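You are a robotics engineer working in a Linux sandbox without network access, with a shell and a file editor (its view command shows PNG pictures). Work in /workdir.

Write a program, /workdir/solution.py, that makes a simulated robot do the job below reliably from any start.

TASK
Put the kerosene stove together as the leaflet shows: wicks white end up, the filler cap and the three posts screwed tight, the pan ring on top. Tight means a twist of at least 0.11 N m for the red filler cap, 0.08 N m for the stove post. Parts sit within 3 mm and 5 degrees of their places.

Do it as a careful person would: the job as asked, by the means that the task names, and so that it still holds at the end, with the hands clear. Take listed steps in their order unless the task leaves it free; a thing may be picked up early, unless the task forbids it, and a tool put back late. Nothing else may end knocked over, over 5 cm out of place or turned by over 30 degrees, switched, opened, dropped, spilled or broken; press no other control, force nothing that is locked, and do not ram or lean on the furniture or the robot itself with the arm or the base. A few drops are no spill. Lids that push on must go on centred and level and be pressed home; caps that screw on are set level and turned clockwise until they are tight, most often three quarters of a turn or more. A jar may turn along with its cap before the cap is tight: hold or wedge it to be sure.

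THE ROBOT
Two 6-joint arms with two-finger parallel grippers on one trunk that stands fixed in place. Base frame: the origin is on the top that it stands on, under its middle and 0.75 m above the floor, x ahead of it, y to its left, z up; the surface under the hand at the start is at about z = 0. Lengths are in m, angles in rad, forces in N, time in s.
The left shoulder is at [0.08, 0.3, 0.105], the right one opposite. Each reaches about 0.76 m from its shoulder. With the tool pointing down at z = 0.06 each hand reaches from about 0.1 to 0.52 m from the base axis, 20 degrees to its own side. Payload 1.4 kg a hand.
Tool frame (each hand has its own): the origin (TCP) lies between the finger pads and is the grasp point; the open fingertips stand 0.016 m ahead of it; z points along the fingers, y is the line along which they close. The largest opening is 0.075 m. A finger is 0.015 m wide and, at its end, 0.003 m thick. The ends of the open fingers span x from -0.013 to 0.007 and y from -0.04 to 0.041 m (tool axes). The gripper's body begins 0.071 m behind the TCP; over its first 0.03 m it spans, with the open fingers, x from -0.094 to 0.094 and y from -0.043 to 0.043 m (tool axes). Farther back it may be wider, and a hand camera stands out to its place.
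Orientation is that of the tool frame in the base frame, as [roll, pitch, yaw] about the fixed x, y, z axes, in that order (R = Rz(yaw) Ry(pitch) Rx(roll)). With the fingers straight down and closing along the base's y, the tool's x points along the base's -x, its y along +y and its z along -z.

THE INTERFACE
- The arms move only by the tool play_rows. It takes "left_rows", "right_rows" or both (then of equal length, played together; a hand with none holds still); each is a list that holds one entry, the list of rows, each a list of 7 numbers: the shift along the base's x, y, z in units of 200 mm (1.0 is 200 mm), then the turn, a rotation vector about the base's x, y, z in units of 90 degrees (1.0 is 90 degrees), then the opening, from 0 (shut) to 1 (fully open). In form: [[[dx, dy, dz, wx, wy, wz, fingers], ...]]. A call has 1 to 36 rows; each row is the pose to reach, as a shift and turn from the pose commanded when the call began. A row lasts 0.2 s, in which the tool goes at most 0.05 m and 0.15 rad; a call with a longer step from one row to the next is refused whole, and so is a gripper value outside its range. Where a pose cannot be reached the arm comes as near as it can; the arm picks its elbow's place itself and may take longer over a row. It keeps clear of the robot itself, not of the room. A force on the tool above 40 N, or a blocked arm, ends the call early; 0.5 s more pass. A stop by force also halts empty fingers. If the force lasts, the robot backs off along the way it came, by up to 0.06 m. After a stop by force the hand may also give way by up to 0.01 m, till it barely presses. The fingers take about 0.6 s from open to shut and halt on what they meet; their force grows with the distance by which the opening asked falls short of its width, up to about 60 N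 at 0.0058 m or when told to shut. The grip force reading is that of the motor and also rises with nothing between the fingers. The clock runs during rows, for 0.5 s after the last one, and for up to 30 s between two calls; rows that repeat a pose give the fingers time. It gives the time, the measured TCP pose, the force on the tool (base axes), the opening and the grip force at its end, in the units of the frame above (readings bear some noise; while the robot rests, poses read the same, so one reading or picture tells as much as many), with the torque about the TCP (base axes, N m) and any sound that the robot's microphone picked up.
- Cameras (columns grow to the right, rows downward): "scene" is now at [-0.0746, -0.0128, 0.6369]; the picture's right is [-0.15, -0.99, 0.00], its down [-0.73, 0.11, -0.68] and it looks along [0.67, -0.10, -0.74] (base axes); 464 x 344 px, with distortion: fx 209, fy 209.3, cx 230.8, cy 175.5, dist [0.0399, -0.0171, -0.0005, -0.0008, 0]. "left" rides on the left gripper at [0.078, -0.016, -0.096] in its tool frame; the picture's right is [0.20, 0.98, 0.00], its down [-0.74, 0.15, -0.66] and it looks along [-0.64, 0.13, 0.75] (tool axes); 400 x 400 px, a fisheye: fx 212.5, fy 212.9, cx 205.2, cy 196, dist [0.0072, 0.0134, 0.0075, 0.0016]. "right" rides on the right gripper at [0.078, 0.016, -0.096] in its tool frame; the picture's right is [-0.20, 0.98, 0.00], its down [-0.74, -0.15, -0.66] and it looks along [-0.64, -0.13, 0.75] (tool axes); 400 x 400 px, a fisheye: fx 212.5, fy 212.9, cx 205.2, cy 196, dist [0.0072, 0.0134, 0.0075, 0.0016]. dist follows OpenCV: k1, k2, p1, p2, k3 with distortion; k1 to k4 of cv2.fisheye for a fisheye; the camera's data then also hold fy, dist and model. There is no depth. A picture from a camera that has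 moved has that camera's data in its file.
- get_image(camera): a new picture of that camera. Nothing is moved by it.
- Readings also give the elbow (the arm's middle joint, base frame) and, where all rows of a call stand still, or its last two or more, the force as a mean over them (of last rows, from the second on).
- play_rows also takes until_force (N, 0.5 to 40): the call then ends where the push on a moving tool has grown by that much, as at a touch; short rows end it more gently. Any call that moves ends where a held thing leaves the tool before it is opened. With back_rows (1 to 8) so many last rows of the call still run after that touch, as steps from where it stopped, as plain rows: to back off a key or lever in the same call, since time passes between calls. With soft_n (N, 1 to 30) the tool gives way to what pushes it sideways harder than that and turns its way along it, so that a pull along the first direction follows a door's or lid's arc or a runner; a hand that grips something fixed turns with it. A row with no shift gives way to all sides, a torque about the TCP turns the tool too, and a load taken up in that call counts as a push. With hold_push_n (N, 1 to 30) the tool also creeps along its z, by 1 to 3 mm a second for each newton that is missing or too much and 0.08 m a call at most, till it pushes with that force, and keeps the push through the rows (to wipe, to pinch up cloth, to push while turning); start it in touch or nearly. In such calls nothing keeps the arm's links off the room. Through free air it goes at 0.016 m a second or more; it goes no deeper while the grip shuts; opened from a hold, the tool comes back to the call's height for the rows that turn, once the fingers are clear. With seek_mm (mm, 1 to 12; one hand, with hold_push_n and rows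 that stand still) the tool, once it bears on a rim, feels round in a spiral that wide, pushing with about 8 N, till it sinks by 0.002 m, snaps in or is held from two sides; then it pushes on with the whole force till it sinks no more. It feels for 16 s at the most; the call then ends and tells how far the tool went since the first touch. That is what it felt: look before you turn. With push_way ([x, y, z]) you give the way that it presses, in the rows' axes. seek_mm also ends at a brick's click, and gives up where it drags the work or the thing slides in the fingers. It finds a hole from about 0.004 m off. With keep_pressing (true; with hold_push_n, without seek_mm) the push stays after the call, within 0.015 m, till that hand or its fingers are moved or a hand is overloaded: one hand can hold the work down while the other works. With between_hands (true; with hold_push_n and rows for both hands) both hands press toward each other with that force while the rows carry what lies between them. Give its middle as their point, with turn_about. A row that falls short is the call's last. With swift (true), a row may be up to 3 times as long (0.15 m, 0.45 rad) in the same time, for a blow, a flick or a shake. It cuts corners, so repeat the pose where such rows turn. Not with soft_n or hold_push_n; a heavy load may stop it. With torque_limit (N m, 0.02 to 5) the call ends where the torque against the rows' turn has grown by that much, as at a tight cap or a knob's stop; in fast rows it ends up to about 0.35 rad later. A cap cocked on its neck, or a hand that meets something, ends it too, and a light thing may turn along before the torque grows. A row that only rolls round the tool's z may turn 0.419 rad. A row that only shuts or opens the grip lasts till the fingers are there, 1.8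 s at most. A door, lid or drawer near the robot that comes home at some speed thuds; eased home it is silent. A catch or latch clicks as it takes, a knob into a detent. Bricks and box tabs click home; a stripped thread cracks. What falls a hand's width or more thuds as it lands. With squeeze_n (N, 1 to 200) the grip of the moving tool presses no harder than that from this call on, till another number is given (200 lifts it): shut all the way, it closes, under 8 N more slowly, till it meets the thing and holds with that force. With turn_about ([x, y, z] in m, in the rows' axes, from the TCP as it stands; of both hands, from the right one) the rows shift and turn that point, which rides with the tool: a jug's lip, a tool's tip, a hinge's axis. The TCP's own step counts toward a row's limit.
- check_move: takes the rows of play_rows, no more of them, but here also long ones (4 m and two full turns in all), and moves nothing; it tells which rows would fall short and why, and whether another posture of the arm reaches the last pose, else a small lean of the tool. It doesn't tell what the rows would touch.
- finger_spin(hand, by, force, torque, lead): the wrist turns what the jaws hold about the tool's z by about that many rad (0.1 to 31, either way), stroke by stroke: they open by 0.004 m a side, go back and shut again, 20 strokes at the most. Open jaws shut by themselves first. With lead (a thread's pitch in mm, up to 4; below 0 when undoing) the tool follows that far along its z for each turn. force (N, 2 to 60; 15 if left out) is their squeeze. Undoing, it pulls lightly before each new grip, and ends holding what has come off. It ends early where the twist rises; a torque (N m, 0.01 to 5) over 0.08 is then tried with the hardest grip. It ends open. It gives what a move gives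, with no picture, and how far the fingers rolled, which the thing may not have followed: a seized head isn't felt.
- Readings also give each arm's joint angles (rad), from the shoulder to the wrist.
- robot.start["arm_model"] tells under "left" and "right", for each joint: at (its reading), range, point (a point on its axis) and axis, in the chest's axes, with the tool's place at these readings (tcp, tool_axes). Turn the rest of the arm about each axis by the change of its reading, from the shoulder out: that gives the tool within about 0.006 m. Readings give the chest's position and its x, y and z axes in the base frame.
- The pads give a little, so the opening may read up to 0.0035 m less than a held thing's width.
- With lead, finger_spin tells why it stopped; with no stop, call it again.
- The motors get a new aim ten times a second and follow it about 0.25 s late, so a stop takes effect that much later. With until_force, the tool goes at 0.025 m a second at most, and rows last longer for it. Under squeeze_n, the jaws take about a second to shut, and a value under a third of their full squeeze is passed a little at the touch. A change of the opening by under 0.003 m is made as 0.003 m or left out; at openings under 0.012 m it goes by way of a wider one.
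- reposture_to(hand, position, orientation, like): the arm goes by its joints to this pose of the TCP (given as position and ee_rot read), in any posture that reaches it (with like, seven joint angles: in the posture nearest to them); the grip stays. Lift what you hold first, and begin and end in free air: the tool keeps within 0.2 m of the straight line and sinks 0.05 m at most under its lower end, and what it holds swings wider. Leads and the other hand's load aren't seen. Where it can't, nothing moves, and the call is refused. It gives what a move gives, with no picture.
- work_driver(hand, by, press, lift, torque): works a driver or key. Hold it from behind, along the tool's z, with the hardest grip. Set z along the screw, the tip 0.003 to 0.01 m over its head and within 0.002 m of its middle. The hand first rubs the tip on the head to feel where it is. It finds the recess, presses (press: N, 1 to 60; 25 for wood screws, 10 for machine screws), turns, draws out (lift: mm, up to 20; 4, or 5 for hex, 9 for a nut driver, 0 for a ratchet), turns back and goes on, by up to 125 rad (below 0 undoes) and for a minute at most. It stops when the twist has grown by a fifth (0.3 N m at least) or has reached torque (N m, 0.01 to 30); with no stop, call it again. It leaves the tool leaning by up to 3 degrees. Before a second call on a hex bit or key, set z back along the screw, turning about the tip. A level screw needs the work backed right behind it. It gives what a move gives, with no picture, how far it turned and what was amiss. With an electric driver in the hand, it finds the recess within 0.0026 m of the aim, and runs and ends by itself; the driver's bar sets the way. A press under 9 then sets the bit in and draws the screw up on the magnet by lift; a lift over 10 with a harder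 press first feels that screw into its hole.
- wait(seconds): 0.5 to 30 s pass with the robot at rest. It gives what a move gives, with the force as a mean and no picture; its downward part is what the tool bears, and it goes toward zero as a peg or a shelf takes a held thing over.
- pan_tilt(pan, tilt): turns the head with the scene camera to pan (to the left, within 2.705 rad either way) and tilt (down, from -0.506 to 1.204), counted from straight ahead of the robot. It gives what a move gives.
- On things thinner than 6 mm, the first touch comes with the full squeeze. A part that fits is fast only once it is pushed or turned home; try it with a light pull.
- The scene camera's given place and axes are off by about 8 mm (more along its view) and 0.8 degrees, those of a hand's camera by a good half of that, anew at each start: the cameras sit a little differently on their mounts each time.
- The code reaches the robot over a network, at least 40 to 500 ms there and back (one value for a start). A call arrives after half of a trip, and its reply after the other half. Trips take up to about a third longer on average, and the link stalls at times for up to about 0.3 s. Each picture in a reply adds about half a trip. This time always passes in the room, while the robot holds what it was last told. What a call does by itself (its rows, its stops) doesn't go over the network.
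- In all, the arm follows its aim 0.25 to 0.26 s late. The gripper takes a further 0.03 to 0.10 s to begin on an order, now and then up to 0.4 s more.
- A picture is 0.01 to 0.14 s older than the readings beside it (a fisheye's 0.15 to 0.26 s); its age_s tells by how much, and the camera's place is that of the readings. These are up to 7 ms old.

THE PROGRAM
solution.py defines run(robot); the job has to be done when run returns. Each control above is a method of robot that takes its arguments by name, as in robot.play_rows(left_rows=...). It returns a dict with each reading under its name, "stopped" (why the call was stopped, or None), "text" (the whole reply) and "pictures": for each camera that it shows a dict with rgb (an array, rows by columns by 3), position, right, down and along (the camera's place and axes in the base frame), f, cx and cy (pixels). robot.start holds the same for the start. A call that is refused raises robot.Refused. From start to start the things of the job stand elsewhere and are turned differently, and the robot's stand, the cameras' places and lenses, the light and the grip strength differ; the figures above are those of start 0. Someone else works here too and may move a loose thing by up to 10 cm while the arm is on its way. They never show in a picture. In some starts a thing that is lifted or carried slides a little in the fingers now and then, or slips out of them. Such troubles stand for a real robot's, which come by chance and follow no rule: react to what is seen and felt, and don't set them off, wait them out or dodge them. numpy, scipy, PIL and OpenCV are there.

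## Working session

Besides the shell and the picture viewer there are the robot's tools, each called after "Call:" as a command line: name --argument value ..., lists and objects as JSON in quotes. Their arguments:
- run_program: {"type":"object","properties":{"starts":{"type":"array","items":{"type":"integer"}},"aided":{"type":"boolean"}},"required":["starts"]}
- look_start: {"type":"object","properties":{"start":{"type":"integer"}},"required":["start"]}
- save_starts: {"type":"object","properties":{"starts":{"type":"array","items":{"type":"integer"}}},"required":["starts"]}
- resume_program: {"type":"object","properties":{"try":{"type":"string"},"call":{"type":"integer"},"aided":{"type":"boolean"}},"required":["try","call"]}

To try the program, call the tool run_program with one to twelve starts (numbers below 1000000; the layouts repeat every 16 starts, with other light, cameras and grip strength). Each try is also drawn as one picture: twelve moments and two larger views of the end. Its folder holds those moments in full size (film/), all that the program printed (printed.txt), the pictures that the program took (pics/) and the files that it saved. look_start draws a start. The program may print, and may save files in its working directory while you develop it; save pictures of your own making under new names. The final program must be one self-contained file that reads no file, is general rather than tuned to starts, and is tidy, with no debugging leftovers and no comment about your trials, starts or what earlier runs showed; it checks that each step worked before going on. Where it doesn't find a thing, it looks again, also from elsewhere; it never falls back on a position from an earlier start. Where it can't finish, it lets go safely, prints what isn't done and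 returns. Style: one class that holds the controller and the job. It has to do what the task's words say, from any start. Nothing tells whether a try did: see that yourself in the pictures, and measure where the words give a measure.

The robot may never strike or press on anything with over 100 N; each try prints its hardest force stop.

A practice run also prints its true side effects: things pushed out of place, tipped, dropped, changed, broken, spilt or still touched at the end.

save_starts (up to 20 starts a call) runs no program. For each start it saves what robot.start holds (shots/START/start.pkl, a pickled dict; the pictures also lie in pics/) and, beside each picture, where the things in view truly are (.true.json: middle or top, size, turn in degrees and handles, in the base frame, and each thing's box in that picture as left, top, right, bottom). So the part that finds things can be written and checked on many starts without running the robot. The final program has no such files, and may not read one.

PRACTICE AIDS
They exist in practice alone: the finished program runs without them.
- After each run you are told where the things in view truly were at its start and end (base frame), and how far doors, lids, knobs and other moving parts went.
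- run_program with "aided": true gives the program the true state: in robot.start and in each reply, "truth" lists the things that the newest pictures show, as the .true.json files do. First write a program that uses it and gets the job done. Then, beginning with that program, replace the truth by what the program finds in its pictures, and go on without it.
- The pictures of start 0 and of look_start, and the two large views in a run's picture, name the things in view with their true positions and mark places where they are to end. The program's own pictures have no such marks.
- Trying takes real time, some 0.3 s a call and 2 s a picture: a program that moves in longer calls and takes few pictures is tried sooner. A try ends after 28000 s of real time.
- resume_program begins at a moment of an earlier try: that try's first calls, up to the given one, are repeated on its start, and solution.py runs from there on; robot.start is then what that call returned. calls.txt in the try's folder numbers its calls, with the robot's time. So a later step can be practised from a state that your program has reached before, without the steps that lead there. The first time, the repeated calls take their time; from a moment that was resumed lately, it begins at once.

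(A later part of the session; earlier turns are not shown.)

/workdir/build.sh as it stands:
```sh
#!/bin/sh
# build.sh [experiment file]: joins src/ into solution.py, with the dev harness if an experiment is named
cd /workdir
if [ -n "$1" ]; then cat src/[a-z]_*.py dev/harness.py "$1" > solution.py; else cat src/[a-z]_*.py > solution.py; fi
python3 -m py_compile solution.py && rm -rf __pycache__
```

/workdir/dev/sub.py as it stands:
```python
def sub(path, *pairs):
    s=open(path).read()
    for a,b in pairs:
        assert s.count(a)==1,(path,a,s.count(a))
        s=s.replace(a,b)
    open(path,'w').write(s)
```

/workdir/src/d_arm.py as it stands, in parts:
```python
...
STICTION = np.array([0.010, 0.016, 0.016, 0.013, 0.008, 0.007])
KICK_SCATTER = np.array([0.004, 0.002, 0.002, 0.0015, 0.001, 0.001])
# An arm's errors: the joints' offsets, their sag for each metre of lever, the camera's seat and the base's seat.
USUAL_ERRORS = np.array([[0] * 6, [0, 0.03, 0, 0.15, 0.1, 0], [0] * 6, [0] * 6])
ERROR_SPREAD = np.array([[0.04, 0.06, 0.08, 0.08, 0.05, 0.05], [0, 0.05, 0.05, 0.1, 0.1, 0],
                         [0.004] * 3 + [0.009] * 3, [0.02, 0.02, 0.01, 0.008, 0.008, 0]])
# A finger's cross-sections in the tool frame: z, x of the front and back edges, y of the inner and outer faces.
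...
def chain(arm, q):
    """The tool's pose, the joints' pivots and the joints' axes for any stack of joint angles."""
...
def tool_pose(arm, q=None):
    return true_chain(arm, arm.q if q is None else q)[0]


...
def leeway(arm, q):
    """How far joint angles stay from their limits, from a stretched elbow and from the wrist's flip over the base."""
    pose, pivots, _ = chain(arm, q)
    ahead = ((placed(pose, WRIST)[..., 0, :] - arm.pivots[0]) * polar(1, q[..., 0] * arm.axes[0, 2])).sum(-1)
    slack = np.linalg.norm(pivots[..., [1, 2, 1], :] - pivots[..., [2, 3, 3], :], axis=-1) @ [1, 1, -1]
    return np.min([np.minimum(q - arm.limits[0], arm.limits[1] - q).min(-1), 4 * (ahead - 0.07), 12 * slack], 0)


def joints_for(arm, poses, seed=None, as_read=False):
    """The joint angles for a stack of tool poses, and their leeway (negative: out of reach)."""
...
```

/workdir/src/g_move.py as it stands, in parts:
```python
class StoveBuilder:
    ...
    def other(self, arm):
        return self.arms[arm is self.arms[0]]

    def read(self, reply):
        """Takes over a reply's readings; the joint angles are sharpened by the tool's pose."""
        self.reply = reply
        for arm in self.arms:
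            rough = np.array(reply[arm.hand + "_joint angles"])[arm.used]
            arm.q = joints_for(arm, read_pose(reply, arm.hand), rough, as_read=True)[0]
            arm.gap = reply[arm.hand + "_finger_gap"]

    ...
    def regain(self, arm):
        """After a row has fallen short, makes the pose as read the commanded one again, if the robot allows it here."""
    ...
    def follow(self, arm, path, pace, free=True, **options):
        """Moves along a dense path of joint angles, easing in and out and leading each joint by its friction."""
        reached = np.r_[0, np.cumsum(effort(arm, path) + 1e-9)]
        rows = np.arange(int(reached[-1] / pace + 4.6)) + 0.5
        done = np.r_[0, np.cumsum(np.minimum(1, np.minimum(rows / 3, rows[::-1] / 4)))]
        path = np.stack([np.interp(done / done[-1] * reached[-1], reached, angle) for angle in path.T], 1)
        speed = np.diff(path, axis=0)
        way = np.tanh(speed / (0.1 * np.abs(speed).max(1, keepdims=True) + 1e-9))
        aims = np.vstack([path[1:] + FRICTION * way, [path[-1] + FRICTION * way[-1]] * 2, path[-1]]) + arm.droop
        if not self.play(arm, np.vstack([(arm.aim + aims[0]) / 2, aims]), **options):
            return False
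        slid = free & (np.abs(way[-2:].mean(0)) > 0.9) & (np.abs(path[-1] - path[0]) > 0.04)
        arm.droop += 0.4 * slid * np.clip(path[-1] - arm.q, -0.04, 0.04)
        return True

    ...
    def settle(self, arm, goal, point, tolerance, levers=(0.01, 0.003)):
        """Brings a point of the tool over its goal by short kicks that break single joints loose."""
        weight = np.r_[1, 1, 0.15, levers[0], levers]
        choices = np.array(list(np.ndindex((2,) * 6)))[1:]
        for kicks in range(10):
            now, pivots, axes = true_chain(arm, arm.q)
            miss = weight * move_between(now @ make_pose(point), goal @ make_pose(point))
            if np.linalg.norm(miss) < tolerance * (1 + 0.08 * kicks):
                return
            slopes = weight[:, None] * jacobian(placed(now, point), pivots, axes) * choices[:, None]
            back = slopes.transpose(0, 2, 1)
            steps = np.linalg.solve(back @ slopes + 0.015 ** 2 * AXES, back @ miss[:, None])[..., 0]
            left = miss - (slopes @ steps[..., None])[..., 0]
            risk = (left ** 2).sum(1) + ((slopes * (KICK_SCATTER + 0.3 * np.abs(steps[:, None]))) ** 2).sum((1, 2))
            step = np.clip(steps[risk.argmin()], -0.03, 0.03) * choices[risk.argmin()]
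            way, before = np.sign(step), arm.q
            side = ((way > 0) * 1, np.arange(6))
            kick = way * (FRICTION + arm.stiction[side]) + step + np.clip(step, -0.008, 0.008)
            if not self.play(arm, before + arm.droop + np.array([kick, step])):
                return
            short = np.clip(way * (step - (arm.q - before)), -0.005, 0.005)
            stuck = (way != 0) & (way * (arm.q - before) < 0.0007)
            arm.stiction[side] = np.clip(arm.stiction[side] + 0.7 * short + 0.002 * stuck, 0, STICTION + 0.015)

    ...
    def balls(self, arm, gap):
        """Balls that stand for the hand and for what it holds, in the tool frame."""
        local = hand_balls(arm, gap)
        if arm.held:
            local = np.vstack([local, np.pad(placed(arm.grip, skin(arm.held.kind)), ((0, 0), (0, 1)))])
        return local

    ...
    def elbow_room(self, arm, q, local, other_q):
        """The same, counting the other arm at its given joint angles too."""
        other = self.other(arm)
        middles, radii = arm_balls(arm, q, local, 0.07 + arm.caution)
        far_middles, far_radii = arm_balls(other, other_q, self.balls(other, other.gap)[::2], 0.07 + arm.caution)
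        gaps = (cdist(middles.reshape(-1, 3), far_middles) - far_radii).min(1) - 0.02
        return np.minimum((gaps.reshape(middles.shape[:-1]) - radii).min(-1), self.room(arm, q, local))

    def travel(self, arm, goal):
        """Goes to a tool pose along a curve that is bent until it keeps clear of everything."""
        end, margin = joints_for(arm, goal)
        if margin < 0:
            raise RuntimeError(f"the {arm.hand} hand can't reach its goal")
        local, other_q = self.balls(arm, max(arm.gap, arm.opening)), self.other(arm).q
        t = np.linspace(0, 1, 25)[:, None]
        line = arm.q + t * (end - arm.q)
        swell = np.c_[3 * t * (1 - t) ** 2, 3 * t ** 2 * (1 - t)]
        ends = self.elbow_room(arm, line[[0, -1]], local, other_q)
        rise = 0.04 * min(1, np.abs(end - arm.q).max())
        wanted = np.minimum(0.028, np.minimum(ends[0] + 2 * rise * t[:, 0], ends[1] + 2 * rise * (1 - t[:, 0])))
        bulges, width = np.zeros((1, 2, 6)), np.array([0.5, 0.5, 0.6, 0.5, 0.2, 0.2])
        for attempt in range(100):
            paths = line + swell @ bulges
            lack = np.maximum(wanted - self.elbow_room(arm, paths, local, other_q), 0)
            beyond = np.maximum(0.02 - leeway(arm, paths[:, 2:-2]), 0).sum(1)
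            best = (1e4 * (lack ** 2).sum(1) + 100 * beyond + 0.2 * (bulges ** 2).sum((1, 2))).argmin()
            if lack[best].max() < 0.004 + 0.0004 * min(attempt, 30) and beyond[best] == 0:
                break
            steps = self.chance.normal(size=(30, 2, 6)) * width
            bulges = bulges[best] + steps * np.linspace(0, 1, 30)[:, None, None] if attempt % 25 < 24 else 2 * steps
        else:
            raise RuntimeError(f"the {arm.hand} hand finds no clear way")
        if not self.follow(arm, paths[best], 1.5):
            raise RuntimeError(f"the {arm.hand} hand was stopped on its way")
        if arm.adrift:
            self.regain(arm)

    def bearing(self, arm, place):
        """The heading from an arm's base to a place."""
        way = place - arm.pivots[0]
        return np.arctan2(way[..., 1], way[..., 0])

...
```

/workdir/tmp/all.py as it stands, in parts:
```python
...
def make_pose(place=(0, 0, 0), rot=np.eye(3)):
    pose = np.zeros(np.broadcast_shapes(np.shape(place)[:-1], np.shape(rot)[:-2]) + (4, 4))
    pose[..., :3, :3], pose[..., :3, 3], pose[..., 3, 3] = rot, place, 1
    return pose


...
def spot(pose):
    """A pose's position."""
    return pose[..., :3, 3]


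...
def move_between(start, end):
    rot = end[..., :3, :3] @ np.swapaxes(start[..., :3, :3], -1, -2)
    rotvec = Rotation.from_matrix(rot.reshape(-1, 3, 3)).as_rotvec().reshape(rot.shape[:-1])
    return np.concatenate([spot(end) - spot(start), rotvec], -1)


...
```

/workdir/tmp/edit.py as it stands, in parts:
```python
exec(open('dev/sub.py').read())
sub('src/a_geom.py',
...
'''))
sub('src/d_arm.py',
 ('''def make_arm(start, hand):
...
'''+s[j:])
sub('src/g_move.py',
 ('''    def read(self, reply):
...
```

```bash
cd /workdir && cat > tmp/e1.py <<'EOF'
exec(open('dev/sub.py').read())
s=open('src/g_move.py').read()
a=s.index('    def travel(self'); b=s.index('    def bearing(self')
new='''    def find_way(self, arm, end):
        """A short path to the given joint angles: a curve that is bent until it keeps clear of everything."""
        local, other_q = self.balls(arm, max(arm.gap, arm.opening)), self.other(arm).q
        t = np.sin(np.linspace(0, np.pi / 2, 33))[:, None] ** 2
        line = arm.q + t * (end - arm.q)
        swell = np.c_[3 * t * (1 - t) ** 2, 3 * t ** 2 * (1 - t)]
        ends = self.elbow_room(arm, line[[0, -1]], local, other_q)
        rise = 0.08 * min(1, np.abs(end - arm.q).max())
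        wanted = np.minimum(0.028, np.minimum(ends[0] + rise * t[:, 0], ends[1] + rise * (1 - t[:, 0])))
        bulges, width = np.zeros((1, 2, 6)), np.array([0.5, 0.5, 0.6, 0.5, 0.2, 0.2])
        for attempt in range(100):
            paths = line + swell @ bulges
            strides = np.linalg.norm(np.gradient(spot(chain(arm, paths)[0]), axis=1), axis=2)
            room = self.elbow_room(arm, paths, local, other_q) - np.maximum(strides / 2 - 0.01, 0)
            lack = np.maximum(wanted - room, 0)
            beyond = np.maximum(0.02 - leeway(arm, paths[:, 6:-6]), 0).sum(1)
            best = (1e4 * (lack ** 2).sum(1) + 100 * beyond + strides.sum(1) + 0.2 * (bulges ** 2).sum((1, 2))).argmin()
            if lack[best].max() < 0.004 + 0.0004 * min(attempt, 30) and beyond[best] == 0 and not 0 < attempt < 6:
                return paths[best]
            steps = self.chance.normal(size=(30, 2, 6)) * width - bulges[best] / 2
            bulges = bulges[best] + steps * np.linspace(0, 1, 30)[:, None, None] if attempt % 25 < 24 else 2 * steps
        raise RuntimeError(f"the {arm.hand} hand finds no clear way")

    def travel(self, arm, goal):
        """Goes to a tool pose round all obstacles, and comes back the same way if it is held up."""
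        end, margin = joints_for(arm, goal)
        if margin < 0:
            raise RuntimeError(f"the {arm.hand} hand can't reach its goal")
        path = self.find_way(arm, end)
        if not self.follow(arm, path, 1.5):
            raise RuntimeError(f"the {arm.hand} hand was stopped on its way")
        if arm.adrift:
            self.regain(arm)
        elif np.linalg.norm(spot(tool_pose(arm)) - spot(goal)) > HELD_UP:
            self.follow(arm, path[::-1], 0.8)
            raise RuntimeError(f"the {arm.hand} hand is held up")

'''
open('src/g_move.py','w').write(s[:a]+new+s[b:])
sub('src/g_move.py',
('''            miss = weight * move_between(now @ make_pose(point), goal @ make_pose(point))
''','''            miss = weight * move_between(now @ make_pose(point), goal @ make_pose(point))
            if np.linalg.norm((miss / weight)[:3]) > HELD_UP:
                raise RuntimeError(f"the {arm.hand} hand is held up")
'''),
('''        arm.droop += 0.4 * slid * np.clip(path[-1] - arm.q, -0.04, 0.04)
''','''        arm.droop = np.clip(arm.droop + 0.4 * slid * np.clip(path[-1] - arm.q, -0.04, 0.04), -MOST_DROOP, MOST_DROOP)
'''))
sub('src/d_arm.py',
('''KICK_SCATTER = np.array([0.004, 0.002, 0.002, 0.0015, 0.001, 0.001])
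''','''KICK_SCATTER = np.array([0.004, 0.002, 0.002, 0.0015, 0.001, 0.001])
MOST_DROOP = np.array([0.03, 0.035, 0.035, 0.05, 0.05, 0.08])
# A tool that ends farther than this from its goal has met something.
HELD_UP = 0.022
'''))
EOF
python3 tmp/e1.py && ./build.sh && time python3 dev/g41.py
```

```text
845 fails []
room-min(ends,20) pct [-10.  -0.  -0.   0.   8.] length pct [0.24 0.41 0.52 0.72] mean len 0.241 evals [2. 8. 8. 8.] cpu sum 320 max 2.1
room 10 ends 34 len 0.24 top 0.25 102 553 right  8
room 15 ends 24 len 0.53 top 0.20 100 26 right  2
room 16 ends 24 len 0.53 top 0.25 100 31 right cap 2
room 15 ends 16 len 0.35 top 0.31 104 533 right post 8
room 18 ends 18 len 0.42 top 0.17 106 212 left  2
room 17 ends 18 len 0.42 top 0.17 108 139 left  2

room 22 ends 22 len 0.72 top 0.37 101 639 left  8 was 0.81
room 16 ends 16 len 0.59 top 0.34 102 629 left  8 was 0.58
room 18 ends 18 len 0.53 top 0.25 107 134 left wick 8 was 0.49
room 19 ends 19 len 0.53 top 0.26 111 143 left wick 8 was 0.65
room 15 ends 24 len 0.53 top 0.20 100 26 right  2 was 0.53
room 16 ends 24 len 0.53 top 0.25 100 31 right cap 2 was 0.53

room 14 ends 14 len 0.31 top 0.25 100 34 right cap 8 was 0.33
room 11 ends 11 len 0.15 top 0.19 100 104 right  8 was 0.16
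room 20 ends 20 len 0.35 top 0.23 100 106 left wick 8 was 0.36
room 20 ends 20 len 0.27 top 0.21 100 130 left wick 8 was 0.40
room 21 ends 21 len 0.27 top 0.23 100 153 left wick 8 was 0.41
room 21 ends 21 len 0.42 top 0.23 100 174 left wick 8 was 0.42
room 21 ends 21 len 0.40 top 0.23 100 194 left wick 8 was 0.38
room 19 ends 19 len 0.29 top 0.20 100 221 left wick 8 was 0.30
real	4m10.867s
user	5m15.011s
sys	0m15.095s
```

```bash
cd /workdir && for s in 100 105; do echo == $s; awk '/=== PICK ring/{f=1} f' runs/026_start$s/log.txt | grep -v "^\[[0-9]*\] \(settle\|find_held\)" | cut -c1-190 | head -32; done; grep -c slipped runs/01[2356]_*/log.txt | grep -v ":0" | tr '\n' ' '; grep -h slipped runs/01[2356]_*/log.txt runs/026*/log.txt | sed 's/^\[[0-9]*\] //' | sort | uniq -c
```

```text
== 100
[513] === PICK ring right score 1.66 pitch 39 az -60 60 sweep 0 [ 121.7 -272.    -0. ] t 1360.5
[514] travel calls 1 cpu 0.0 ('right', array([3.8, 2.6, 3.5]), 't', 1370.9)
[516] glide calls 1 cpu 0.0 ('right', True, array([-0.1,  1.3,  1.2,  0.8, -1.3,  0.5]))
[517] set_fingers calls 1 cpu 0.0 ('right', 'gap', 0.0037, 51.1)
[517] picked cert 0.65 [ 119.3 -270.7    0.2   -0.    -0.1 -118.8] gap 0.0037  
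[518]   !! play_rows {'stopped': 'stopped in row 8 (right hand): the held thing left the tool; the commanded pose is now the measured one', 'stopped in row 8 (right hand)': 'the held thing l
[518] PRINT the pan ring slipped out of the right hand
[519] set_fingers calls 1 cpu 0.0 ('right', 'gap', 0.0139, 0.0)
[520] lift calls 1 cpu 0.0 ('right', 0.04, 'z', 0.106)
[521] travel calls 1 cpu 0.1 ('left', array([ 2.3, -0.4,  4. ]), 't', 1386.9)
[522] travel calls 1 cpu 0.0 ('right', array([-2.6, -0.1,  1. ]), 't', 1392.0)
[524] find_stove calls 4 cpu 0.6 (array([338.8, -44.5,   9. ,   0. ,   0. ,  -1.1]), 'reg 326/369 406/511')
[525] travel calls 1 cpu 0.0 ('right', array([-0.7, -0.3, -2.6]), 't', 1397.2)
[527] travel calls 1 cpu 0.0 ('right', array([ 1.4,  0.5, -0.2]), 't', 1400.4)
[528] look_for calls 4 cpu 0.9 [('ring', array([ 115.3, -272.8,   -0. ,   -0. ,   -0. ,    1.9]))]
[528] === PICK ring right score 1.66 pitch 39 az -59 60 sweep 0 [ 115.3 -272.8   -0. ] t 1400.4
[529] travel calls 1 cpu 0.0 ('right', array([2. , 1.8, 1.6]), 't', 1406.5)
[531] glide calls 1 cpu 0.0 ('right', True, array([ 1. ,  0.4, -0.2,  0.2,  0.1, -0.1]))
[532] set_fingers calls 1 cpu 0.0 ('right', 'gap', 0.0037, 51.2)
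[532] picked cert 0.64 [ 114.2 -270.3    0.1   -0.1   -0.1 -118.1] gap 0.0037  
[533]   !! play_rows {'stopped': 'stopped in row 8 (right hand): the held thing left the tool; the commanded pose is now the measured one', 'stopped in row 8 (right hand)': 'the held thing l
[533] PRINT the pan ring slipped out of the right hand
[534] set_fingers calls 1 cpu 0.0 ('right', 'gap', 0.0139, 0.0)
[535] lift calls 1 cpu 0.0 ('right', 0.04, 'z', 0.105)
[536] travel calls 1 cpu 0.0 ('right', array([-0.3,  0.7,  1. ]), 't', 1423.6)
[538] find_stove calls 3 cpu 0.5 (array([338.5, -44.5,   9. ,   0. ,   0. ,  -1.1]), 'reg 328/369 419/515')
[539] travel calls 1 cpu 0.0 ('right', array([ 1.7, -0.9, -1. ]), 't', 1428.8)
[541] travel calls 1 cpu 0.0 ('right', array([-0.1,  1.9,  3. ]), 't', 1431.8)
[543] travel calls 1 cpu 0.0 ('right', array([-0.1, -0.7, -2.7]), 't', 1435.3)
[545] travel calls 1 cpu 0.0 ('right', array([-0.7,  1.1,  3. ]), 't', 1438.5)
[546] look_for calls 8 cpu 1.7 [('ring', array([ 109.8, -272.8,   -0. ,   -0. ,   -0. ,    2. ]))]
[546] === PICK ring right score 1.66 pitch 39 az -59 60 sweep 0 [ 109.8 -272.8   -0. ] t 1438.5
== 105
[698] === PICK ring right score 1.64 pitch 39 az 60 60 sweep 0 [ 121.  -274.6   -0. ] t 1795.0
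[699] travel calls 1 cpu 0.0 ('right', array([2.1, 3.6, 5.3]), 't', 1803.1)
[701] glide calls 1 cpu 0.0 ('right', True, array([-0.3,  4. ,  2.5,  0.4, -0.1,  0.3]))
[703] set_fingers calls 1 cpu 0.0 ('right', 'gap', 0.0036, 56.9)
[703] picked cert 0.65 [ 122.  -275.4    0.6    0.    -0.    -0.1] gap 0.0036  
[704]   !! play_rows {'stopped': 'stopped in row 8 (right hand): the held thing left the tool; the commanded pose is now the measured one', 'stopped in row 8 (right hand)': 'the held thing l
[704] PRINT the pan ring slipped out of the right hand
[705] set_fingers calls 1 cpu 0.0 ('right', 'gap', 0.014, 0.0)
[706] lift calls 1 cpu 0.0 ('right', 0.04, 'z', 0.109)
[707] travel calls 1 cpu 0.1 ('left', array([6.1, 1.7, 2.7]), 't', 1822.8)
[708] travel calls 1 cpu 0.0 ('right', array([0.5, 1.4, 3.7]), 't', 1826.4)
[710] find_stove calls 4 cpu 0.8 (array([312.3, -10.4,   9. ,   0. ,   0. ,  -0.4]), 'reg 257/306 250/348')
[711] travel calls 1 cpu 0.0 ('right', array([-1.8,  0.7, -1.6]), 't', 1831.9)
[713] travel calls 1 cpu 0.0 ('right', array([0.3, 0.4, 3.8]), 't', 1835.3)
[714] look_for calls 4 cpu 1.3 [('ring', array([ 118. , -272.4,   -0. ,   -0. ,   -0. ,   -0.8]))]
[714] === PICK ring right score 1.66 pitch 39 az 59 60 sweep 0 [ 118.  -272.4   -0. ] t 1835.3
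[715] travel calls 1 cpu 0.0 ('right', array([-0.6,  1.1, -1.4]), 't', 1842.3)
[717] glide calls 1 cpu 0.0 ('right', True, array([ 0.4,  1.8,  2.4, -0.3,  0.1, -0. ]))
[719] set_fingers calls 1 cpu 0.0 ('right', 'gap', 0.0036, 57.2)
[719] picked cert 0.63 [ 119.  -273.3    0.5    0.    -0.    -1. ] gap 0.0036  
[720] lift calls 1 cpu 0.0 ('right', 0.045, 'z', 0.06)
[721] travel calls 1 cpu 0.0 ('left', array([-1.4,  2.5, -7. ]), 't', 1857.9)
[723] travel calls 1 cpu 0.2 ('right', array([-3.8, -1.4, -7.1]), 't', 1863.9)
[725] glide calls 1 cpu 0.0 ('right', True, array([ 1.1,  2.2, -9.9, -1.3,  1.1,  0. ]))
[728] glide calls 1 cpu 0.0 ('right', True, array([-0.8,  1.1, -0.8, -0.5,  0.3, -0.1]))
[739] glide calls 1 cpu 0.0 ('right', True, array([-1.6, -0.1,  5.4,  0.4, -1. , -0.1]))
[741] put calls 21 cpu 10.8 ('t', 1892.7)
[742] set_fingers calls 1 cpu 0.0 ('right', 'gap', 0.0137, 0.1)
[743] lift calls 1 cpu 0.0 ('right', 0.04, 'z', 0.286)
[745] SEAT ring reg 364/502 252/377 cert 0.56 [-2.2  0.2  1.1  0.2 -0.3  0. ]  mine [312.7  -9.7  -0.1] t 1901.5 
[745] PRINT The stove is assembled.
[746] travel calls 1 cpu 0.1 ('left', array([ 4. ,  0.1, -3.6]), 't', 1909.1)
runs/012_start10/log.txt:1 runs/012_start12/log.txt:1 runs/012_start15/log.txt:2 runs/012_start4/log.txt:1 runs/012_start7/log.txt:1 runs/012_start9/log.txt:1 runs/013_start27/log.txt:1 runs/015_start32/log.txt:1 runs/015_start41/log.txt:1       2 PRINT the filler cap slipped out of the left hand; trying again
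      1 PRINT the filler cap slipped out of the right hand; trying again
      2 PRINT the heat shield slipped out of the left hand
      4 PRINT the pan ring slipped out of the right hand
      2 PRINT the post slipped out of the right hand
      2 PRINT the post slipped out of the right hand; trying again
```

```bash
cd /workdir && ./build.sh dev/full.py && awk 'length>120{print FILENAME": "FNR}' src/*.py; time python3 dev/t_fake.py 1 2>&1 | tail -12 | cut -c1-200; cat dev/full.py
```

```text
The stove is assembled.
calls 490 pics 151 real 43 cpu 49 MB 291
rows 4581
{'fore-fore': (223, 136), 'fore-wr': (182, 142), 'fore-hand': (170, 142), 'fing-fore': (181, 481), 'wr-wr': (172, 121), 'hand-wr': (135, 121), 'fing-wr': (144, 486), 'hand-hand': (94, 282), 'fing-hand
def experiment(robot):
    standard_watches(); StoveBuilder(robot).build()
real	0m44.641s
user	0m49.433s
sys	0m1.624s
```

Call:
run_program --starts '[112,113,114,115,116,117,118,119,124,125,126,127]'

```text
start 112: the program ran to its end; ended at 1833 s after 706 calls; force stops 0; side effects: none; picture: runs/027_start112/film.png
truly, at the start (base frame, m): stove tank middle [0.32, -0.05, 0.064], turned -90.0 degrees; wick tube middle [0.26, 0.12, 0.066], turned -90.0 degrees; wick tube middle [0.26, 0.162, 0.066], turned -90.0 degrees; wick tube middle [0.26, 0.33, 0.066], turned -90.0 degrees; wick tube middle [0.26, 0.204, 0.066], turned -90.0 degrees; wick tube middle [0.26, 0.246, 0.066], turned -90.0 degrees; wide pierced sleeve middle [0.27, -0.405, 0.052], turned 0.0 degrees; wick tube middle [0.26, 0.288, 0.066], turned -90.0 degrees; narrow pierced sleeve middle [0.255, -0.295, 0.052], turned 0.0 degrees; black pan ring middle [0.44, -0.325, 0.02], turned -90.0 degrees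; heat shield middle [0.383, 0.27, 0.056], turned 2.0 degrees; flame spreader middle [0.23, -0.215, 0.022], turned 0.0 degrees; red filler cap middle [0.365, 0.135, 0.017], turned 0.0 degrees; stove post middle [0.487, 0.03, 0.085], turned -90.0 degrees; stove post middle [0.487, -0.05, 0.085], turned -90.0 degrees; stove post middle [0.487, -0.13, 0.085], turned -90.0 degrees
truly, at the end (base frame, m): stove tank middle [0.32, -0.05, 0.064], turned -91.0 degrees; wide pierced sleeve middle [0.319, -0.049, 0.152], turned 82.0 degrees; narrow pierced sleeve middle [0.32, -0.05, 0.152], turned 58.0 degrees; black pan ring middle [0.321, -0.049, 0.222], turned 29.0 degrees; heat shield middle [0.32, -0.05, 0.156], turned -29.0 degrees; flame spreader middle [0.32, -0.049, 0.2], turned 37.0 degrees; red filler cap middle [0.223, -0.048, 0.077], turned -34.0 degrees; stove post middle [0.277, 0.029, 0.149], turned -84.0 degrees; stove post middle [0.273, -0.127, 0.149], turned -113.0 degrees; stove post middle [0.41, -0.052, 0.149], turned -110.0 degrees; kerosene stove board middle [0.465, -0.05, 0.029], turned -90.0 degrees
the pan ring slipped out of the right hand
the pan ring slipped out of the right hand
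The stove is assembled.
calls 706 pics 200 real 4459 cpu 155 MB 328

start 113: the program ran to its end; ended at 1583 s after 640 calls; force stops 0; side effects: none; picture: runs/027_start113/film.png
truly, at the start (base frame, m): stove tank middle [0.32, 0.0, 0.064], turned -90.0 degrees; wick tube middle [0.26, 0.17, 0.066], turned -90.0 degrees; wick tube middle [0.26, 0.212, 0.066], turned -90.0 degrees; wick tube middle [0.26, 0.38, 0.066], turned -90.0 degrees; wick tube middle [0.26, 0.254, 0.066], turned -90.0 degrees; wick tube middle [0.26, 0.296, 0.066], turned -90.0 degrees; wide pierced sleeve middle [0.27, -0.355, 0.052], turned 0.0 degrees; wick tube middle [0.26, 0.338, 0.066], turned -90.0 degrees; narrow pierced sleeve middle [0.255, -0.245, 0.052], turned 0.0 degrees; black pan ring middle [0.44, -0.275, 0.02], turned -90.0 degrees; heat shield middle [0.385, 0.32, 0.056], turned 0.0 degrees; flame spreader middle [0.23, -0.165, 0.022], turned 0.0 degrees; red filler cap middle [0.365, 0.185, 0.017], turned 0.0 degrees; stove post middle [0.487, 0.08, 0.085], turned -90.0 degrees; stove post middle [0.487, 0.0, 0.085], turned -90.0 degrees; stove post middle [0.487, -0.08, 0.085], turned -90.0 degrees
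truly, at the end (base frame, m): stove tank middle [0.32, 0.0, 0.064], turned -91.0 degrees; wide pierced sleeve middle [0.319, 0.0, 0.152], turned 83.0 degrees; narrow pierced sleeve middle [0.32, 0.0, 0.152], turned 48.0 degrees; black pan ring middle [0.32, 0.001, 0.222], turned -91.0 degrees; heat shield middle [0.32, 0.0, 0.156], turned -94.0 degrees; flame spreader middle [0.32, 0.0, 0.2], turned 60.0 degrees; red filler cap middle [0.223, 0.002, 0.077], turned -20.0 degrees; stove post middle [0.277, 0.079, 0.149], turned -83.0 degrees; stove post middle [0.273, -0.077, 0.149], turned -99.0 degrees; stove post middle [0.41, -0.002, 0.149], turned -112.0 degrees; kerosene stove board middle [0.465, 0.0, 0.029], turned -90.0 degrees
the flame spreader isn't where it was
The stove is assembled.
calls 640 pics 194 real 4160 cpu 145 MB 325

start 114: the program ran to its end; ended at 1714 s after 663 calls; force stops 0; side effects: none; picture: runs/027_start114/film.png
truly, at the start (base frame, m): stove tank middle [0.32, 0.0, 0.064], turned -90.0 degrees; wick tube middle [0.26, 0.17, 0.066], turned -90.0 degrees; wick tube middle [0.26, 0.212, 0.066], turned -90.0 degrees; wick tube middle [0.26, 0.38, 0.066], turned -90.0 degrees; wick tube middle [0.26, 0.254, 0.066], turned -90.0 degrees; wick tube middle [0.26, 0.296, 0.066], turned -90.0 degrees; wide pierced sleeve middle [0.27, -0.355, 0.052], turned 0.0 degrees; wick tube middle [0.26, 0.338, 0.066], turned -90.0 degrees; narrow pierced sleeve middle [0.255, -0.245, 0.052], turned 0.0 degrees; black pan ring middle [0.44, -0.275, 0.02], turned -90.0 degrees; heat shield middle [0.385, 0.32, 0.056], turned 0.0 degrees; flame spreader middle [0.23, -0.165, 0.022], turned 0.0 degrees; red filler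 cap middle [0.365, 0.185, 0.017], turned 0.0 degrees; stove post middle [0.487, 0.08, 0.085], turned -90.0 degrees; stove post middle [0.487, 0.0, 0.085], turned -90.0 degrees; stove post middle [0.487, -0.08, 0.085], turned -90.0 degrees
truly, at the end (base frame, m): stove tank middle [0.324, 0.005, 0.064], turned -97.0 degrees; wide pierced sleeve middle [0.324, 0.006, 0.152], turned 67.0 degrees; narrow pierced sleeve middle [0.324, 0.005, 0.152], turned 46.0 degrees; black pan ring middle [0.323, 0.005, 0.222], turned -97.0 degrees; heat shield middle [0.324, 0.006, 0.156], turned -63.0 degrees; flame spreader middle [0.325, 0.004, 0.2], turned 24.0 degrees; red filler cap middle [0.228, 0.017, 0.077], turned -25.0 degrees; stove post middle [0.413, -0.005, 0.149], turned -78.0 degrees; stove post middle [0.289, 0.088, 0.149], turned -77.0 degrees; stove post middle [0.27, -0.067, 0.149], turned -106.0 degrees; kerosene stove board middle [0.465, 0.0, 0.029], turned -90.0 degrees
the post won't go on
The stove is assembled.
calls 663 pics 203 real 4361 cpu 158 MB 335

start 115: the program ran to its end; ended at 1755 s after 657 calls; force stops 0; side effects: none; picture: runs/027_start115/film.png
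truly, at the start (base frame, m): stove tank middle [0.32, 0.0, 0.064], turned -90.0 degrees; wick tube middle [0.26, 0.17, 0.066], turned -90.0 degrees; wick tube middle [0.26, 0.212, 0.066], turned -90.0 degrees; wick tube middle [0.26, 0.38, 0.066], turned -90.0 degrees; wick tube middle [0.26, 0.254, 0.066], turned -90.0 degrees; wick tube middle [0.26, 0.296, 0.066], turned -90.0 degrees; wide pierced sleeve middle [0.27, -0.355, 0.052], turned 0.0 degrees; wick tube middle [0.26, 0.338, 0.066], turned -90.0 degrees; narrow pierced sleeve middle [0.255, -0.245, 0.052], turned 0.0 degrees; black pan ring middle [0.44, -0.275, 0.02], turned -90.0 degrees; heat shield middle [0.385, 0.32, 0.056], turned 0.0 degrees; flame spreader middle [0.23, -0.165, 0.022], turned 0.0 degrees; red filler cap middle [0.365, 0.185, 0.017], turned 0.0 degrees; stove post middle [0.487, 0.08, 0.085], turned -90.0 degrees; stove post middle [0.487, 0.0, 0.085], turned -90.0 degrees; stove post middle [0.487, -0.08, 0.085], turned -90.0 degrees
truly, at the end (base frame, m): stove tank middle [0.319, 0.002, 0.064], turned -91.0 degrees; wide pierced sleeve middle [0.318, 0.003, 0.152], turned 77.0 degrees; narrow pierced sleeve middle [0.319, 0.001, 0.152], turned 28.0 degrees; black pan ring middle [0.318, 0.003, 0.222], turned -90.0 degrees; heat shield middle [0.319, 0.002, 0.156], turned -48.0 degrees; flame spreader middle [0.319, 0.001, 0.2], turned 30.0 degrees; red filler cap middle [0.222, 0.003, 0.077], turned -19.0 degrees; stove post middle [0.409, 0.001, 0.149], turned -72.0 degrees; stove post middle [0.273, -0.076, 0.149], turned -80.0 degrees; stove post middle [0.275, 0.08, 0.149], turned -90.0 degrees; kerosene stove board middle [0.465, 0.0, 0.029], turned -90.0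 degrees
the narrow sleeve isn't where it was
The stove is assembled.
calls 657 pics 186 real 4380 cpu 139 MB 325

start 116: the program ran to its end; ended at 1587 s after 640 calls; force stops 0; side effects: none; picture: runs/027_start116/film.png
truly, at the start (base frame, m): stove tank middle [0.32, -0.05, 0.064], turned -90.0 degrees; wick tube middle [0.26, 0.12, 0.066], turned -90.0 degrees; wick tube middle [0.26, 0.162, 0.066], turned -90.0 degrees; wick tube middle [0.26, 0.33, 0.066], turned -90.0 degrees; wick tube middle [0.26, 0.204, 0.066], turned -90.0 degrees; wick tube middle [0.26, 0.246, 0.066], turned -90.0 degrees; wide pierced sleeve middle [0.27, -0.405, 0.052], turned 0.0 degrees; wick tube middle [0.26, 0.288, 0.066], turned -90.0 degrees; narrow pierced sleeve middle [0.255, -0.295, 0.052], turned 0.0 degrees; black pan ring middle [0.44, -0.325, 0.02], turned -90.0 degrees; heat shield middle [0.381, 0.269, 0.056], turned 4.0 degrees; flame spreader middle [0.23, -0.215, 0.022], turned 0.0 degrees; red filler cap middle [0.365, 0.135, 0.017], turned 0.0 degrees; stove post middle [0.487, 0.03, 0.085], turned -90.0 degrees; stove post middle [0.487, -0.05, 0.085], turned -90.0 degrees; stove post middle [0.487, -0.13, 0.085], turned -90.0 degrees
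truly, at the end (base frame, m): stove tank middle [0.32, -0.048, 0.064], turned -93.0 degrees; wide pierced sleeve middle [0.319, -0.047, 0.152], turned 71.0 degrees; narrow pierced sleeve middle [0.32, -0.049, 0.152], turned 61.0 degrees; black pan ring middle [0.319, -0.05, 0.222], turned 27.0 degrees; heat shield middle [0.32, -0.049, 0.156], turned -42.0 degrees; flame spreader middle [0.321, -0.049, 0.2], turned 48.0 degrees; red filler cap middle [0.223, -0.044, 0.077], turned -33.0 degrees; stove post middle [0.279, 0.032, 0.149], turned -85.0 degrees; stove post middle [0.271, -0.124, 0.149], turned -112.0 degrees; stove post middle [0.41, -0.053, 0.149], turned -112.0 degrees; kerosene stove board middle [0.465, -0.05, 0.029], turned -90.0 degrees; kerosene stove leaflet middle [0.646, -0.056, 0.142], turned -90.0 degrees
the narrow sleeve slipped out of the right hand
the heat shield isn't where it was
The stove is assembled.
calls 640 pics 195 real 4091 cpu 151 MB 326

start 117: the program ran to its end; ended at 1673 s after 687 calls; force stops 0; side effects: none; picture: runs/027_start117/film.png
truly, at the start (base frame, m): stove tank middle [0.32, 0.0, 0.064], turned -90.0 degrees; wick tube middle [0.26, 0.17, 0.066], turned -90.0 degrees; wick tube middle [0.26, 0.212, 0.066], turned -90.0 degrees; wick tube middle [0.26, 0.38, 0.066], turned -90.0 degrees; wick tube middle [0.26, 0.254, 0.066], turned -90.0 degrees; wick tube middle [0.26, 0.296, 0.066], turned -90.0 degrees; wide pierced sleeve middle [0.27, -0.355, 0.052], turned 0.0 degrees; wick tube middle [0.26, 0.338, 0.066], turned -90.0 degrees; narrow pierced sleeve middle [0.255, -0.245, 0.052], turned 0.0 degrees; black pan ring middle [0.44, -0.275, 0.02], turned -90.0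 degrees; heat shield middle [0.385, 0.32, 0.056], turned 0.0 degrees; flame spreader middle [0.23, -0.165, 0.022], turned 0.0 degrees; red filler cap middle [0.365, 0.185, 0.017], turned 0.0 degrees; stove post middle [0.487, 0.08, 0.085], turned -90.0 degrees; stove post middle [0.487, 0.0, 0.085], turned -90.0 degrees; stove post middle [0.487, -0.08, 0.085], turned -90.0 degrees
truly, at the end (base frame, m): stove tank middle [0.319, 0.001, 0.064], turned -90.0 degrees; wick tube middle [0.302, -0.031, 0.099], turned -145.0 degrees; wide pierced sleeve middle [0.319, 0.0, 0.152], turned 58.0 degrees; narrow pierced sleeve middle [0.319, 0.0, 0.152], turned 51.0 degrees; black pan ring middle [0.44, -0.275, 0.02], turned -90.0 degrees; heat shield middle [0.385, 0.32, 0.056], turned 0.0 degrees; flame spreader middle [0.32, 0.0, 0.2], turned 21.0 degrees; red filler cap middle [0.222, 0.0, 0.077], turned -17.0 degrees; stove post middle [0.409, 0.001, 0.149], turned -80.0 degrees; stove post middle [0.252, 0.048, 0.076], turned -51.0 degrees; stove post middle [0.274, 0.078, 0.149], turned -90.0 degrees; kerosene stove board middle [0.465, 0.0, 0.029], turned -90.0 degrees
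the wide sleeve slipped out of the right hand
the left hand has lost its grip on the post
the post isn't where it was
the post isn't at its site
the post isn't where it was
the post isn't where it was
the post isn't where it was
the right hand missed the post
the post isn't where it was
no post is to be found
the post isn't where it was
the right hand missed the post
Stopped: the post can't be fitted. Not fitted: post, heat shield, pan ring.
calls 687 pics 237 real 4097 cpu 160 MB 324

start 118: the program ran to its end; ended at 1558 s after 675 calls; force stops 0; side effects: none; picture: runs/027_start118/film.png
truly, at the start (base frame, m): stove tank middle [0.32, 0.0, 0.064], turned -90.0 degrees; wick tube middle [0.26, 0.17, 0.066], turned -90.0 degrees; wick tube middle [0.26, 0.212, 0.066], turned -90.0 degrees; wick tube middle [0.26, 0.38, 0.066], turned -90.0 degrees; wick tube middle [0.26, 0.254, 0.066], turned -90.0 degrees; wick tube middle [0.26, 0.296, 0.066], turned -90.0 degrees; wide pierced sleeve middle [0.27, -0.355, 0.052], turned 0.0 degrees; wick tube middle [0.26, 0.338, 0.066], turned -90.0 degrees; narrow pierced sleeve middle [0.255, -0.245, 0.052], turned 0.0 degrees; black pan ring middle [0.44, -0.275, 0.02], turned -90.0 degrees; heat shield middle [0.385, 0.32, 0.056], turned 0.0 degrees; flame spreader middle [0.23, -0.165, 0.022], turned 0.0 degrees; red filler cap middle [0.365, 0.185, 0.017], turned 0.0 degrees; stove post middle [0.487, 0.08, 0.085], turned -90.0 degrees; stove post middle [0.487, 0.0, 0.085], turned -90.0 degrees; stove post middle [0.487, -0.08, 0.085], turned -90.0 degrees
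truly, at the end (base frame, m): stove tank middle [0.321, 0.0, 0.064], turned -93.0 degrees; wide pierced sleeve middle [0.321, 0.002, 0.152], turned 71.0 degrees; narrow pierced sleeve middle [0.321, 0.0, 0.152], turned 47.0 degrees; black pan ring middle [0.321, 0.0, 0.222], turned -93.0 degrees; heat shield middle [0.321, -0.001, 0.156], turned -40.0 degrees; flame spreader middle [0.321, -0.001, 0.2], turned 26.0 degrees; red filler cap middle [0.224, 0.005, 0.077], turned -21.0 degrees; stove post middle [0.411, -0.004, 0.149], turned -71.0 degrees; stove post middle [0.28, 0.08, 0.149], turned -73.0 degrees; stove post middle [0.272, -0.076, 0.149], turned -100.0 degrees; kerosene stove board middle [0.465, 0.0, 0.029], turned -90.0 degrees
The stove is assembled.
calls 675 pics 191 real 4081 cpu 150 MB 327

start 119: the program ran to its end; ended at 1512 s after 592 calls; force stops 0; side effects: none; picture: runs/027_start119/film.png
truly, at the start (base frame, m): stove tank middle [0.32, 0.0, 0.064], turned -90.0 degrees; wick tube middle [0.26, 0.17, 0.066], turned -90.0 degrees; wick tube middle [0.26, 0.212, 0.066], turned -90.0 degrees; wick tube middle [0.26, 0.38, 0.066], turned -90.0 degrees; wick tube middle [0.26, 0.254, 0.066], turned -90.0 degrees; wick tube middle [0.26, 0.296, 0.066], turned -90.0 degrees; wide pierced sleeve middle [0.27, -0.355, 0.052], turned 0.0 degrees; wick tube middle [0.26, 0.338, 0.066], turned -90.0 degrees; narrow pierced sleeve middle [0.255, -0.245, 0.052], turned 0.0 degrees; black pan ring middle [0.44, -0.275, 0.02], turned -90.0 degrees; heat shield middle [0.385, 0.32, 0.056], turned 0.0 degrees; flame spreader middle [0.23, -0.165, 0.022], turned 0.0 degrees; red filler cap middle [0.365, 0.185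, 0.017], turned 0.0 degrees; stove post middle [0.487, 0.08, 0.085], turned -90.0 degrees; stove post middle [0.487, 0.0, 0.085], turned -90.0 degrees; stove post middle [0.487, -0.08, 0.085], turned -90.0 degrees
truly, at the end (base frame, m): stove tank middle [0.32, 0.003, 0.064], turned -94.0 degrees; wide pierced sleeve middle [0.32, 0.003, 0.152], turned 61.0 degrees; narrow pierced sleeve middle [0.32, 0.003, 0.152], turned 50.0 degrees; black pan ring middle [0.319, 0.002, 0.222], turned -94.0 degrees; heat shield middle [0.32, 0.003, 0.156], turned -61.0 degrees; flame spreader middle [0.32, 0.003, 0.2], turned 27.0 degrees; red filler cap middle [0.224, 0.009, 0.077], turned 50.0 degrees; stove post middle [0.28, 0.084, 0.149], turned -75.0 degrees; stove post middle [0.27, -0.072, 0.149], turned -101.0 degrees; stove post middle [0.41, -0.003, 0.149], turned -111.0 degrees; kerosene stove board middle [0.465, 0.0, 0.029], turned -90.0 degrees
the filler cap isn't where it was
The stove is assembled.
calls 592 pics 178 real 4084 cpu 135 MB 339

start 124: the program ran to its end; ended at 1657 s after 650 calls; force stops 0; side effects: none; picture: runs/027_start124/film.png
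truly, at the start (base frame, m): stove tank middle [0.32, 0.05, 0.064], turned -90.0 degrees; wick tube middle [0.26, 0.22, 0.066], turned -90.0 degrees; wick tube middle [0.26, 0.262, 0.066], turned -90.0 degrees; wick tube middle [0.26, 0.43, 0.066], turned -90.0 degrees; wick tube middle [0.26, 0.304, 0.066], turned -90.0 degrees; wick tube middle [0.26, 0.346, 0.066], turned -90.0 degrees; wide pierced sleeve middle [0.27, -0.305, 0.052], turned 0.0 degrees; wick tube middle [0.26, 0.388, 0.066], turned -90.0 degrees; narrow pierced sleeve middle [0.255, -0.195, 0.052], turned 0.0 degrees; black pan ring middle [0.44, -0.225, 0.02], turned -90.0 degrees; heat shield middle [0.385, 0.37, 0.056], turned 0.0 degrees; flame spreader middle [0.23, -0.115, 0.022], turned 0.0 degrees; red filler cap middle [0.365, 0.235, 0.017], turned 0.0 degrees; stove post middle [0.487, 0.13, 0.085], turned -90.0 degrees; stove post middle [0.487, 0.05, 0.085], turned -90.0 degrees; stove post middle [0.487, -0.03, 0.085], turned -90.0 degrees
truly, at the end (base frame, m): stove tank middle [0.32, 0.054, 0.064], turned -92.0 degrees; wide pierced sleeve middle [0.321, 0.055, 0.152], turned 60.0 degrees; narrow pierced sleeve middle [0.319, 0.053, 0.152], turned 36.0 degrees; black pan ring middle [0.318, 0.053, 0.222], turned -93.0 degrees; heat shield middle [0.32, 0.054, 0.156], turned -58.0 degrees; flame spreader middle [0.319, 0.052, 0.2], turned 7.0 degrees; red filler cap middle [0.223, 0.058, 0.077], turned -21.0 degrees; stove post middle [0.409, 0.05, 0.149], turned -65.0 degrees; stove post middle [0.278, 0.134, 0.149], turned -63.0 degrees; stove post middle [0.271, -0.022, 0.149], turned -103.0 degrees; kerosene stove board middle [0.465, 0.05, 0.029], turned -90.0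 degrees; kerosene stove leaflet middle [0.646, 0.044, 0.142], turned -90.0 degrees
The stove is assembled.
calls 650 pics 181 real 4212 cpu 136 MB 327

start 125: the program ran to its end; ended at 1658 s after 682 calls; force stops 0; side effects: none; picture: runs/027_start125/film.png
truly, at the start (base frame, m): stove tank middle [0.32, 0.0, 0.064], turned -90.0 degrees; wick tube middle [0.26, 0.17, 0.066], turned -90.0 degrees; wick tube middle [0.26, 0.212, 0.066], turned -90.0 degrees; wick tube middle [0.26, 0.38, 0.066], turned -90.0 degrees; wick tube middle [0.26, 0.254, 0.066], turned -90.0 degrees; wick tube middle [0.26, 0.296, 0.066], turned -90.0 degrees; wide pierced sleeve middle [0.27, -0.355, 0.052], turned 0.0 degrees; wick tube middle [0.26, 0.338, 0.066], turned -90.0 degrees; narrow pierced sleeve middle [0.255, -0.245, 0.052], turned 0.0 degrees; black pan ring middle [0.44, -0.275, 0.02], turned -90.0 degrees; heat shield middle [0.385, 0.32, 0.056], turned 0.0 degrees; flame spreader middle [0.23, -0.165, 0.022], turned 0.0 degrees; red filler cap middle [0.365, 0.185, 0.017], turned 0.0 degrees; stove post middle [0.487, 0.08, 0.085], turned -90.0 degrees; stove post middle [0.487, 0.0, 0.085], turned -90.0 degrees; stove post middle [0.487, -0.08, 0.085], turned -90.0 degrees
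truly, at the end (base frame, m): stove tank middle [0.321, 0.004, 0.064], turned -89.0 degrees; wide pierced sleeve middle [0.32, 0.005, 0.152], turned 69.0 degrees; narrow pierced sleeve middle [0.322, 0.004, 0.152], turned 60.0 degrees; black pan ring middle [0.321, 0.003, 0.222], turned -89.0 degrees; heat shield middle [0.32, 0.004, 0.156], turned -36.0 degrees; flame spreader middle [0.322, 0.003, 0.2], turned 30.0 degrees; red filler cap middle [0.224, 0.003, 0.077], turned -15.0 degrees; stove post middle [0.411, 0.005, 0.149], turned -68.0 degrees; stove post middle [0.277, -0.074, 0.149], turned -109.0 degrees; stove post middle [0.275, 0.082, 0.149], turned -88.0 degrees; kerosene stove board middle [0.465, 0.0, 0.029], turned -90.0 degrees
The stove is assembled.
calls 682 pics 189 real 4416 cpu 142 MB 354

start 126: the program ran to its end; ended at 1487 s after 628 calls; force stops 0; side effects: none; picture: runs/027_start126/film.png
truly, at the start (base frame, m): stove tank middle [0.32, 0.0, 0.064], turned -90.0 degrees; wick tube middle [0.26, 0.17, 0.066], turned -90.0 degrees; wick tube middle [0.26, 0.212, 0.066], turned -90.0 degrees; wick tube middle [0.26, 0.38, 0.066], turned -90.0 degrees; wick tube middle [0.26, 0.254, 0.066], turned -90.0 degrees; wick tube middle [0.26, 0.296, 0.066], turned -90.0 degrees; wide pierced sleeve middle [0.27, -0.355, 0.052], turned 0.0 degrees; wick tube middle [0.26, 0.338, 0.066], turned -90.0 degrees; narrow pierced sleeve middle [0.255, -0.245, 0.052], turned 0.0 degrees; black pan ring middle [0.44, -0.275, 0.02], turned -90.0 degrees; heat shield middle [0.385, 0.32, 0.056], turned 0.0 degrees; flame spreader middle [0.23, -0.165, 0.022], turned 0.0 degrees; red filler cap middle [0.365,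 0.185, 0.017], turned 0.0 degrees; stove post middle [0.487, 0.08, 0.085], turned -90.0 degrees; stove post middle [0.487, 0.0, 0.085], turned -90.0 degrees; stove post middle [0.487, -0.08, 0.085], turned -90.0 degrees
truly, at the end (base frame, m): stove tank middle [0.32, 0.001, 0.064], turned -91.0 degrees; wide pierced sleeve middle [0.319, 0.002, 0.152], turned 34.0 degrees; narrow pierced sleeve middle [0.32, 0.002, 0.152], turned 59.0 degrees; black pan ring middle [0.32, 0.002, 0.222], turned -90.0 degrees; heat shield middle [0.32, 0.001, 0.156], turned -44.0 degrees; flame spreader middle [0.321, 0.001, 0.2], turned 38.0 degrees; red filler cap middle [0.223, 0.002, 0.077], turned -18.0 degrees; stove post middle [0.41, 0.0, 0.149], turned -72.0 degrees; stove post middle [0.276, 0.08, 0.149], turned -81.0 degrees; stove post middle [0.275, -0.076, 0.149], turned -102.0 degrees; kerosene stove board middle [0.465, 0.0, 0.029], turned -90.0 degrees; kerosene stove leaflet middle [0.646, -0.006, 0.142], turned -90.0 degrees
The stove is assembled.
calls 628 pics 188 real 4040 cpu 143 MB 324

start 127: the program ran to its end; ended at 577 s after 233 calls; force stops 1, the hardest at 40 N; side effects: none; picture: runs/027_start127/film.png
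truly, at the start (base frame, m): stove tank middle [0.27, 0.0, 0.064], turned -90.0 degrees; wick tube middle [0.21, 0.17, 0.066], turned -90.0 degrees; wick tube middle [0.21, 0.212, 0.066], turned -90.0 degrees; wick tube middle [0.21, 0.254, 0.066], turned -90.0 degrees; wick tube middle [0.21, 0.296, 0.066], turned -90.0 degrees; wide pierced sleeve middle [0.22, -0.355, 0.052], turned 0.0 degrees; wick tube middle [0.21, 0.338, 0.066], turned -90.0 degrees; narrow pierced sleeve middle [0.205, -0.245, 0.052], turned 0.0 degrees; black pan ring middle [0.39, -0.275, 0.02], turned -90.0 degrees; heat shield middle [0.334, 0.32, 0.056], turned 0.0 degrees; flame spreader middle [0.18, -0.165, 0.022], turned 0.0 degrees; red filler cap middle [0.315, 0.185, 0.017], turned 0.0 degrees; stove post middle [0.437, 0.08, 0.085], turned -90.0 degrees; stove post middle [0.437, 0.0, 0.085], turned -90.0 degrees; stove post middle [0.437, -0.08, 0.085], turned -90.0 degrees; kerosene stove board middle [0.415, 0.0, 0.029], turned -90.0 degrees
truly, at the end (base frame, m): stove tank middle [0.277, -0.005, 0.064], turned -101.0 degrees; wick tube middle [0.21, 0.17, 0.066], turned -90.0 degrees; wick tube middle [0.21, 0.212, 0.066], turned -90.0 degrees; wick tube middle [0.21, 0.38, 0.066], turned -90.0 degrees; wick tube middle [0.21, 0.254, 0.066], turned -90.0 degrees; wick tube middle [0.21, 0.296, 0.066], turned -90.0 degrees; wide pierced sleeve middle [0.22, -0.355, 0.052], turned 0.0 degrees; wick tube middle [0.21, 0.338, 0.066], turned -90.0 degrees; narrow pierced sleeve middle [0.205, -0.245, 0.052], turned 0.0 degrees; black pan ring middle [0.39, -0.275, 0.02], turned -90.0 degrees; heat shield middle [0.368, 0.276, 0.056], turned 0.0 degrees; flame spreader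 middle [0.18, -0.165, 0.022], turned 0.0 degrees; red filler cap middle [0.182, 0.012, 0.077], turned -62.0 degrees; stove post middle [0.437, 0.08, 0.085], turned -90.0 degrees; stove post middle [0.437, 0.0, 0.085], turned -90.0 degrees; stove post middle [0.437, -0.08, 0.085], turned -90.0 degrees
the left hand was stopped on its way
the filler cap isn't at its site
the filler cap isn't at its site
the filler cap isn't where it was
the filler cap isn't where it was
no filler cap is to be found
no filler cap is to be found
the filler cap isn't at its site
the filler cap isn't where it was
Stopped: the filler cap can't be fitted. Not fitted: filler cap, wick, wick, wick, wick, wick, wick, narrow sleeve, wide sleeve, flame spreader, post, post, post, heat shield, pan ring.
calls 233 pics 90 real 1324 cpu 56 MB 324
```

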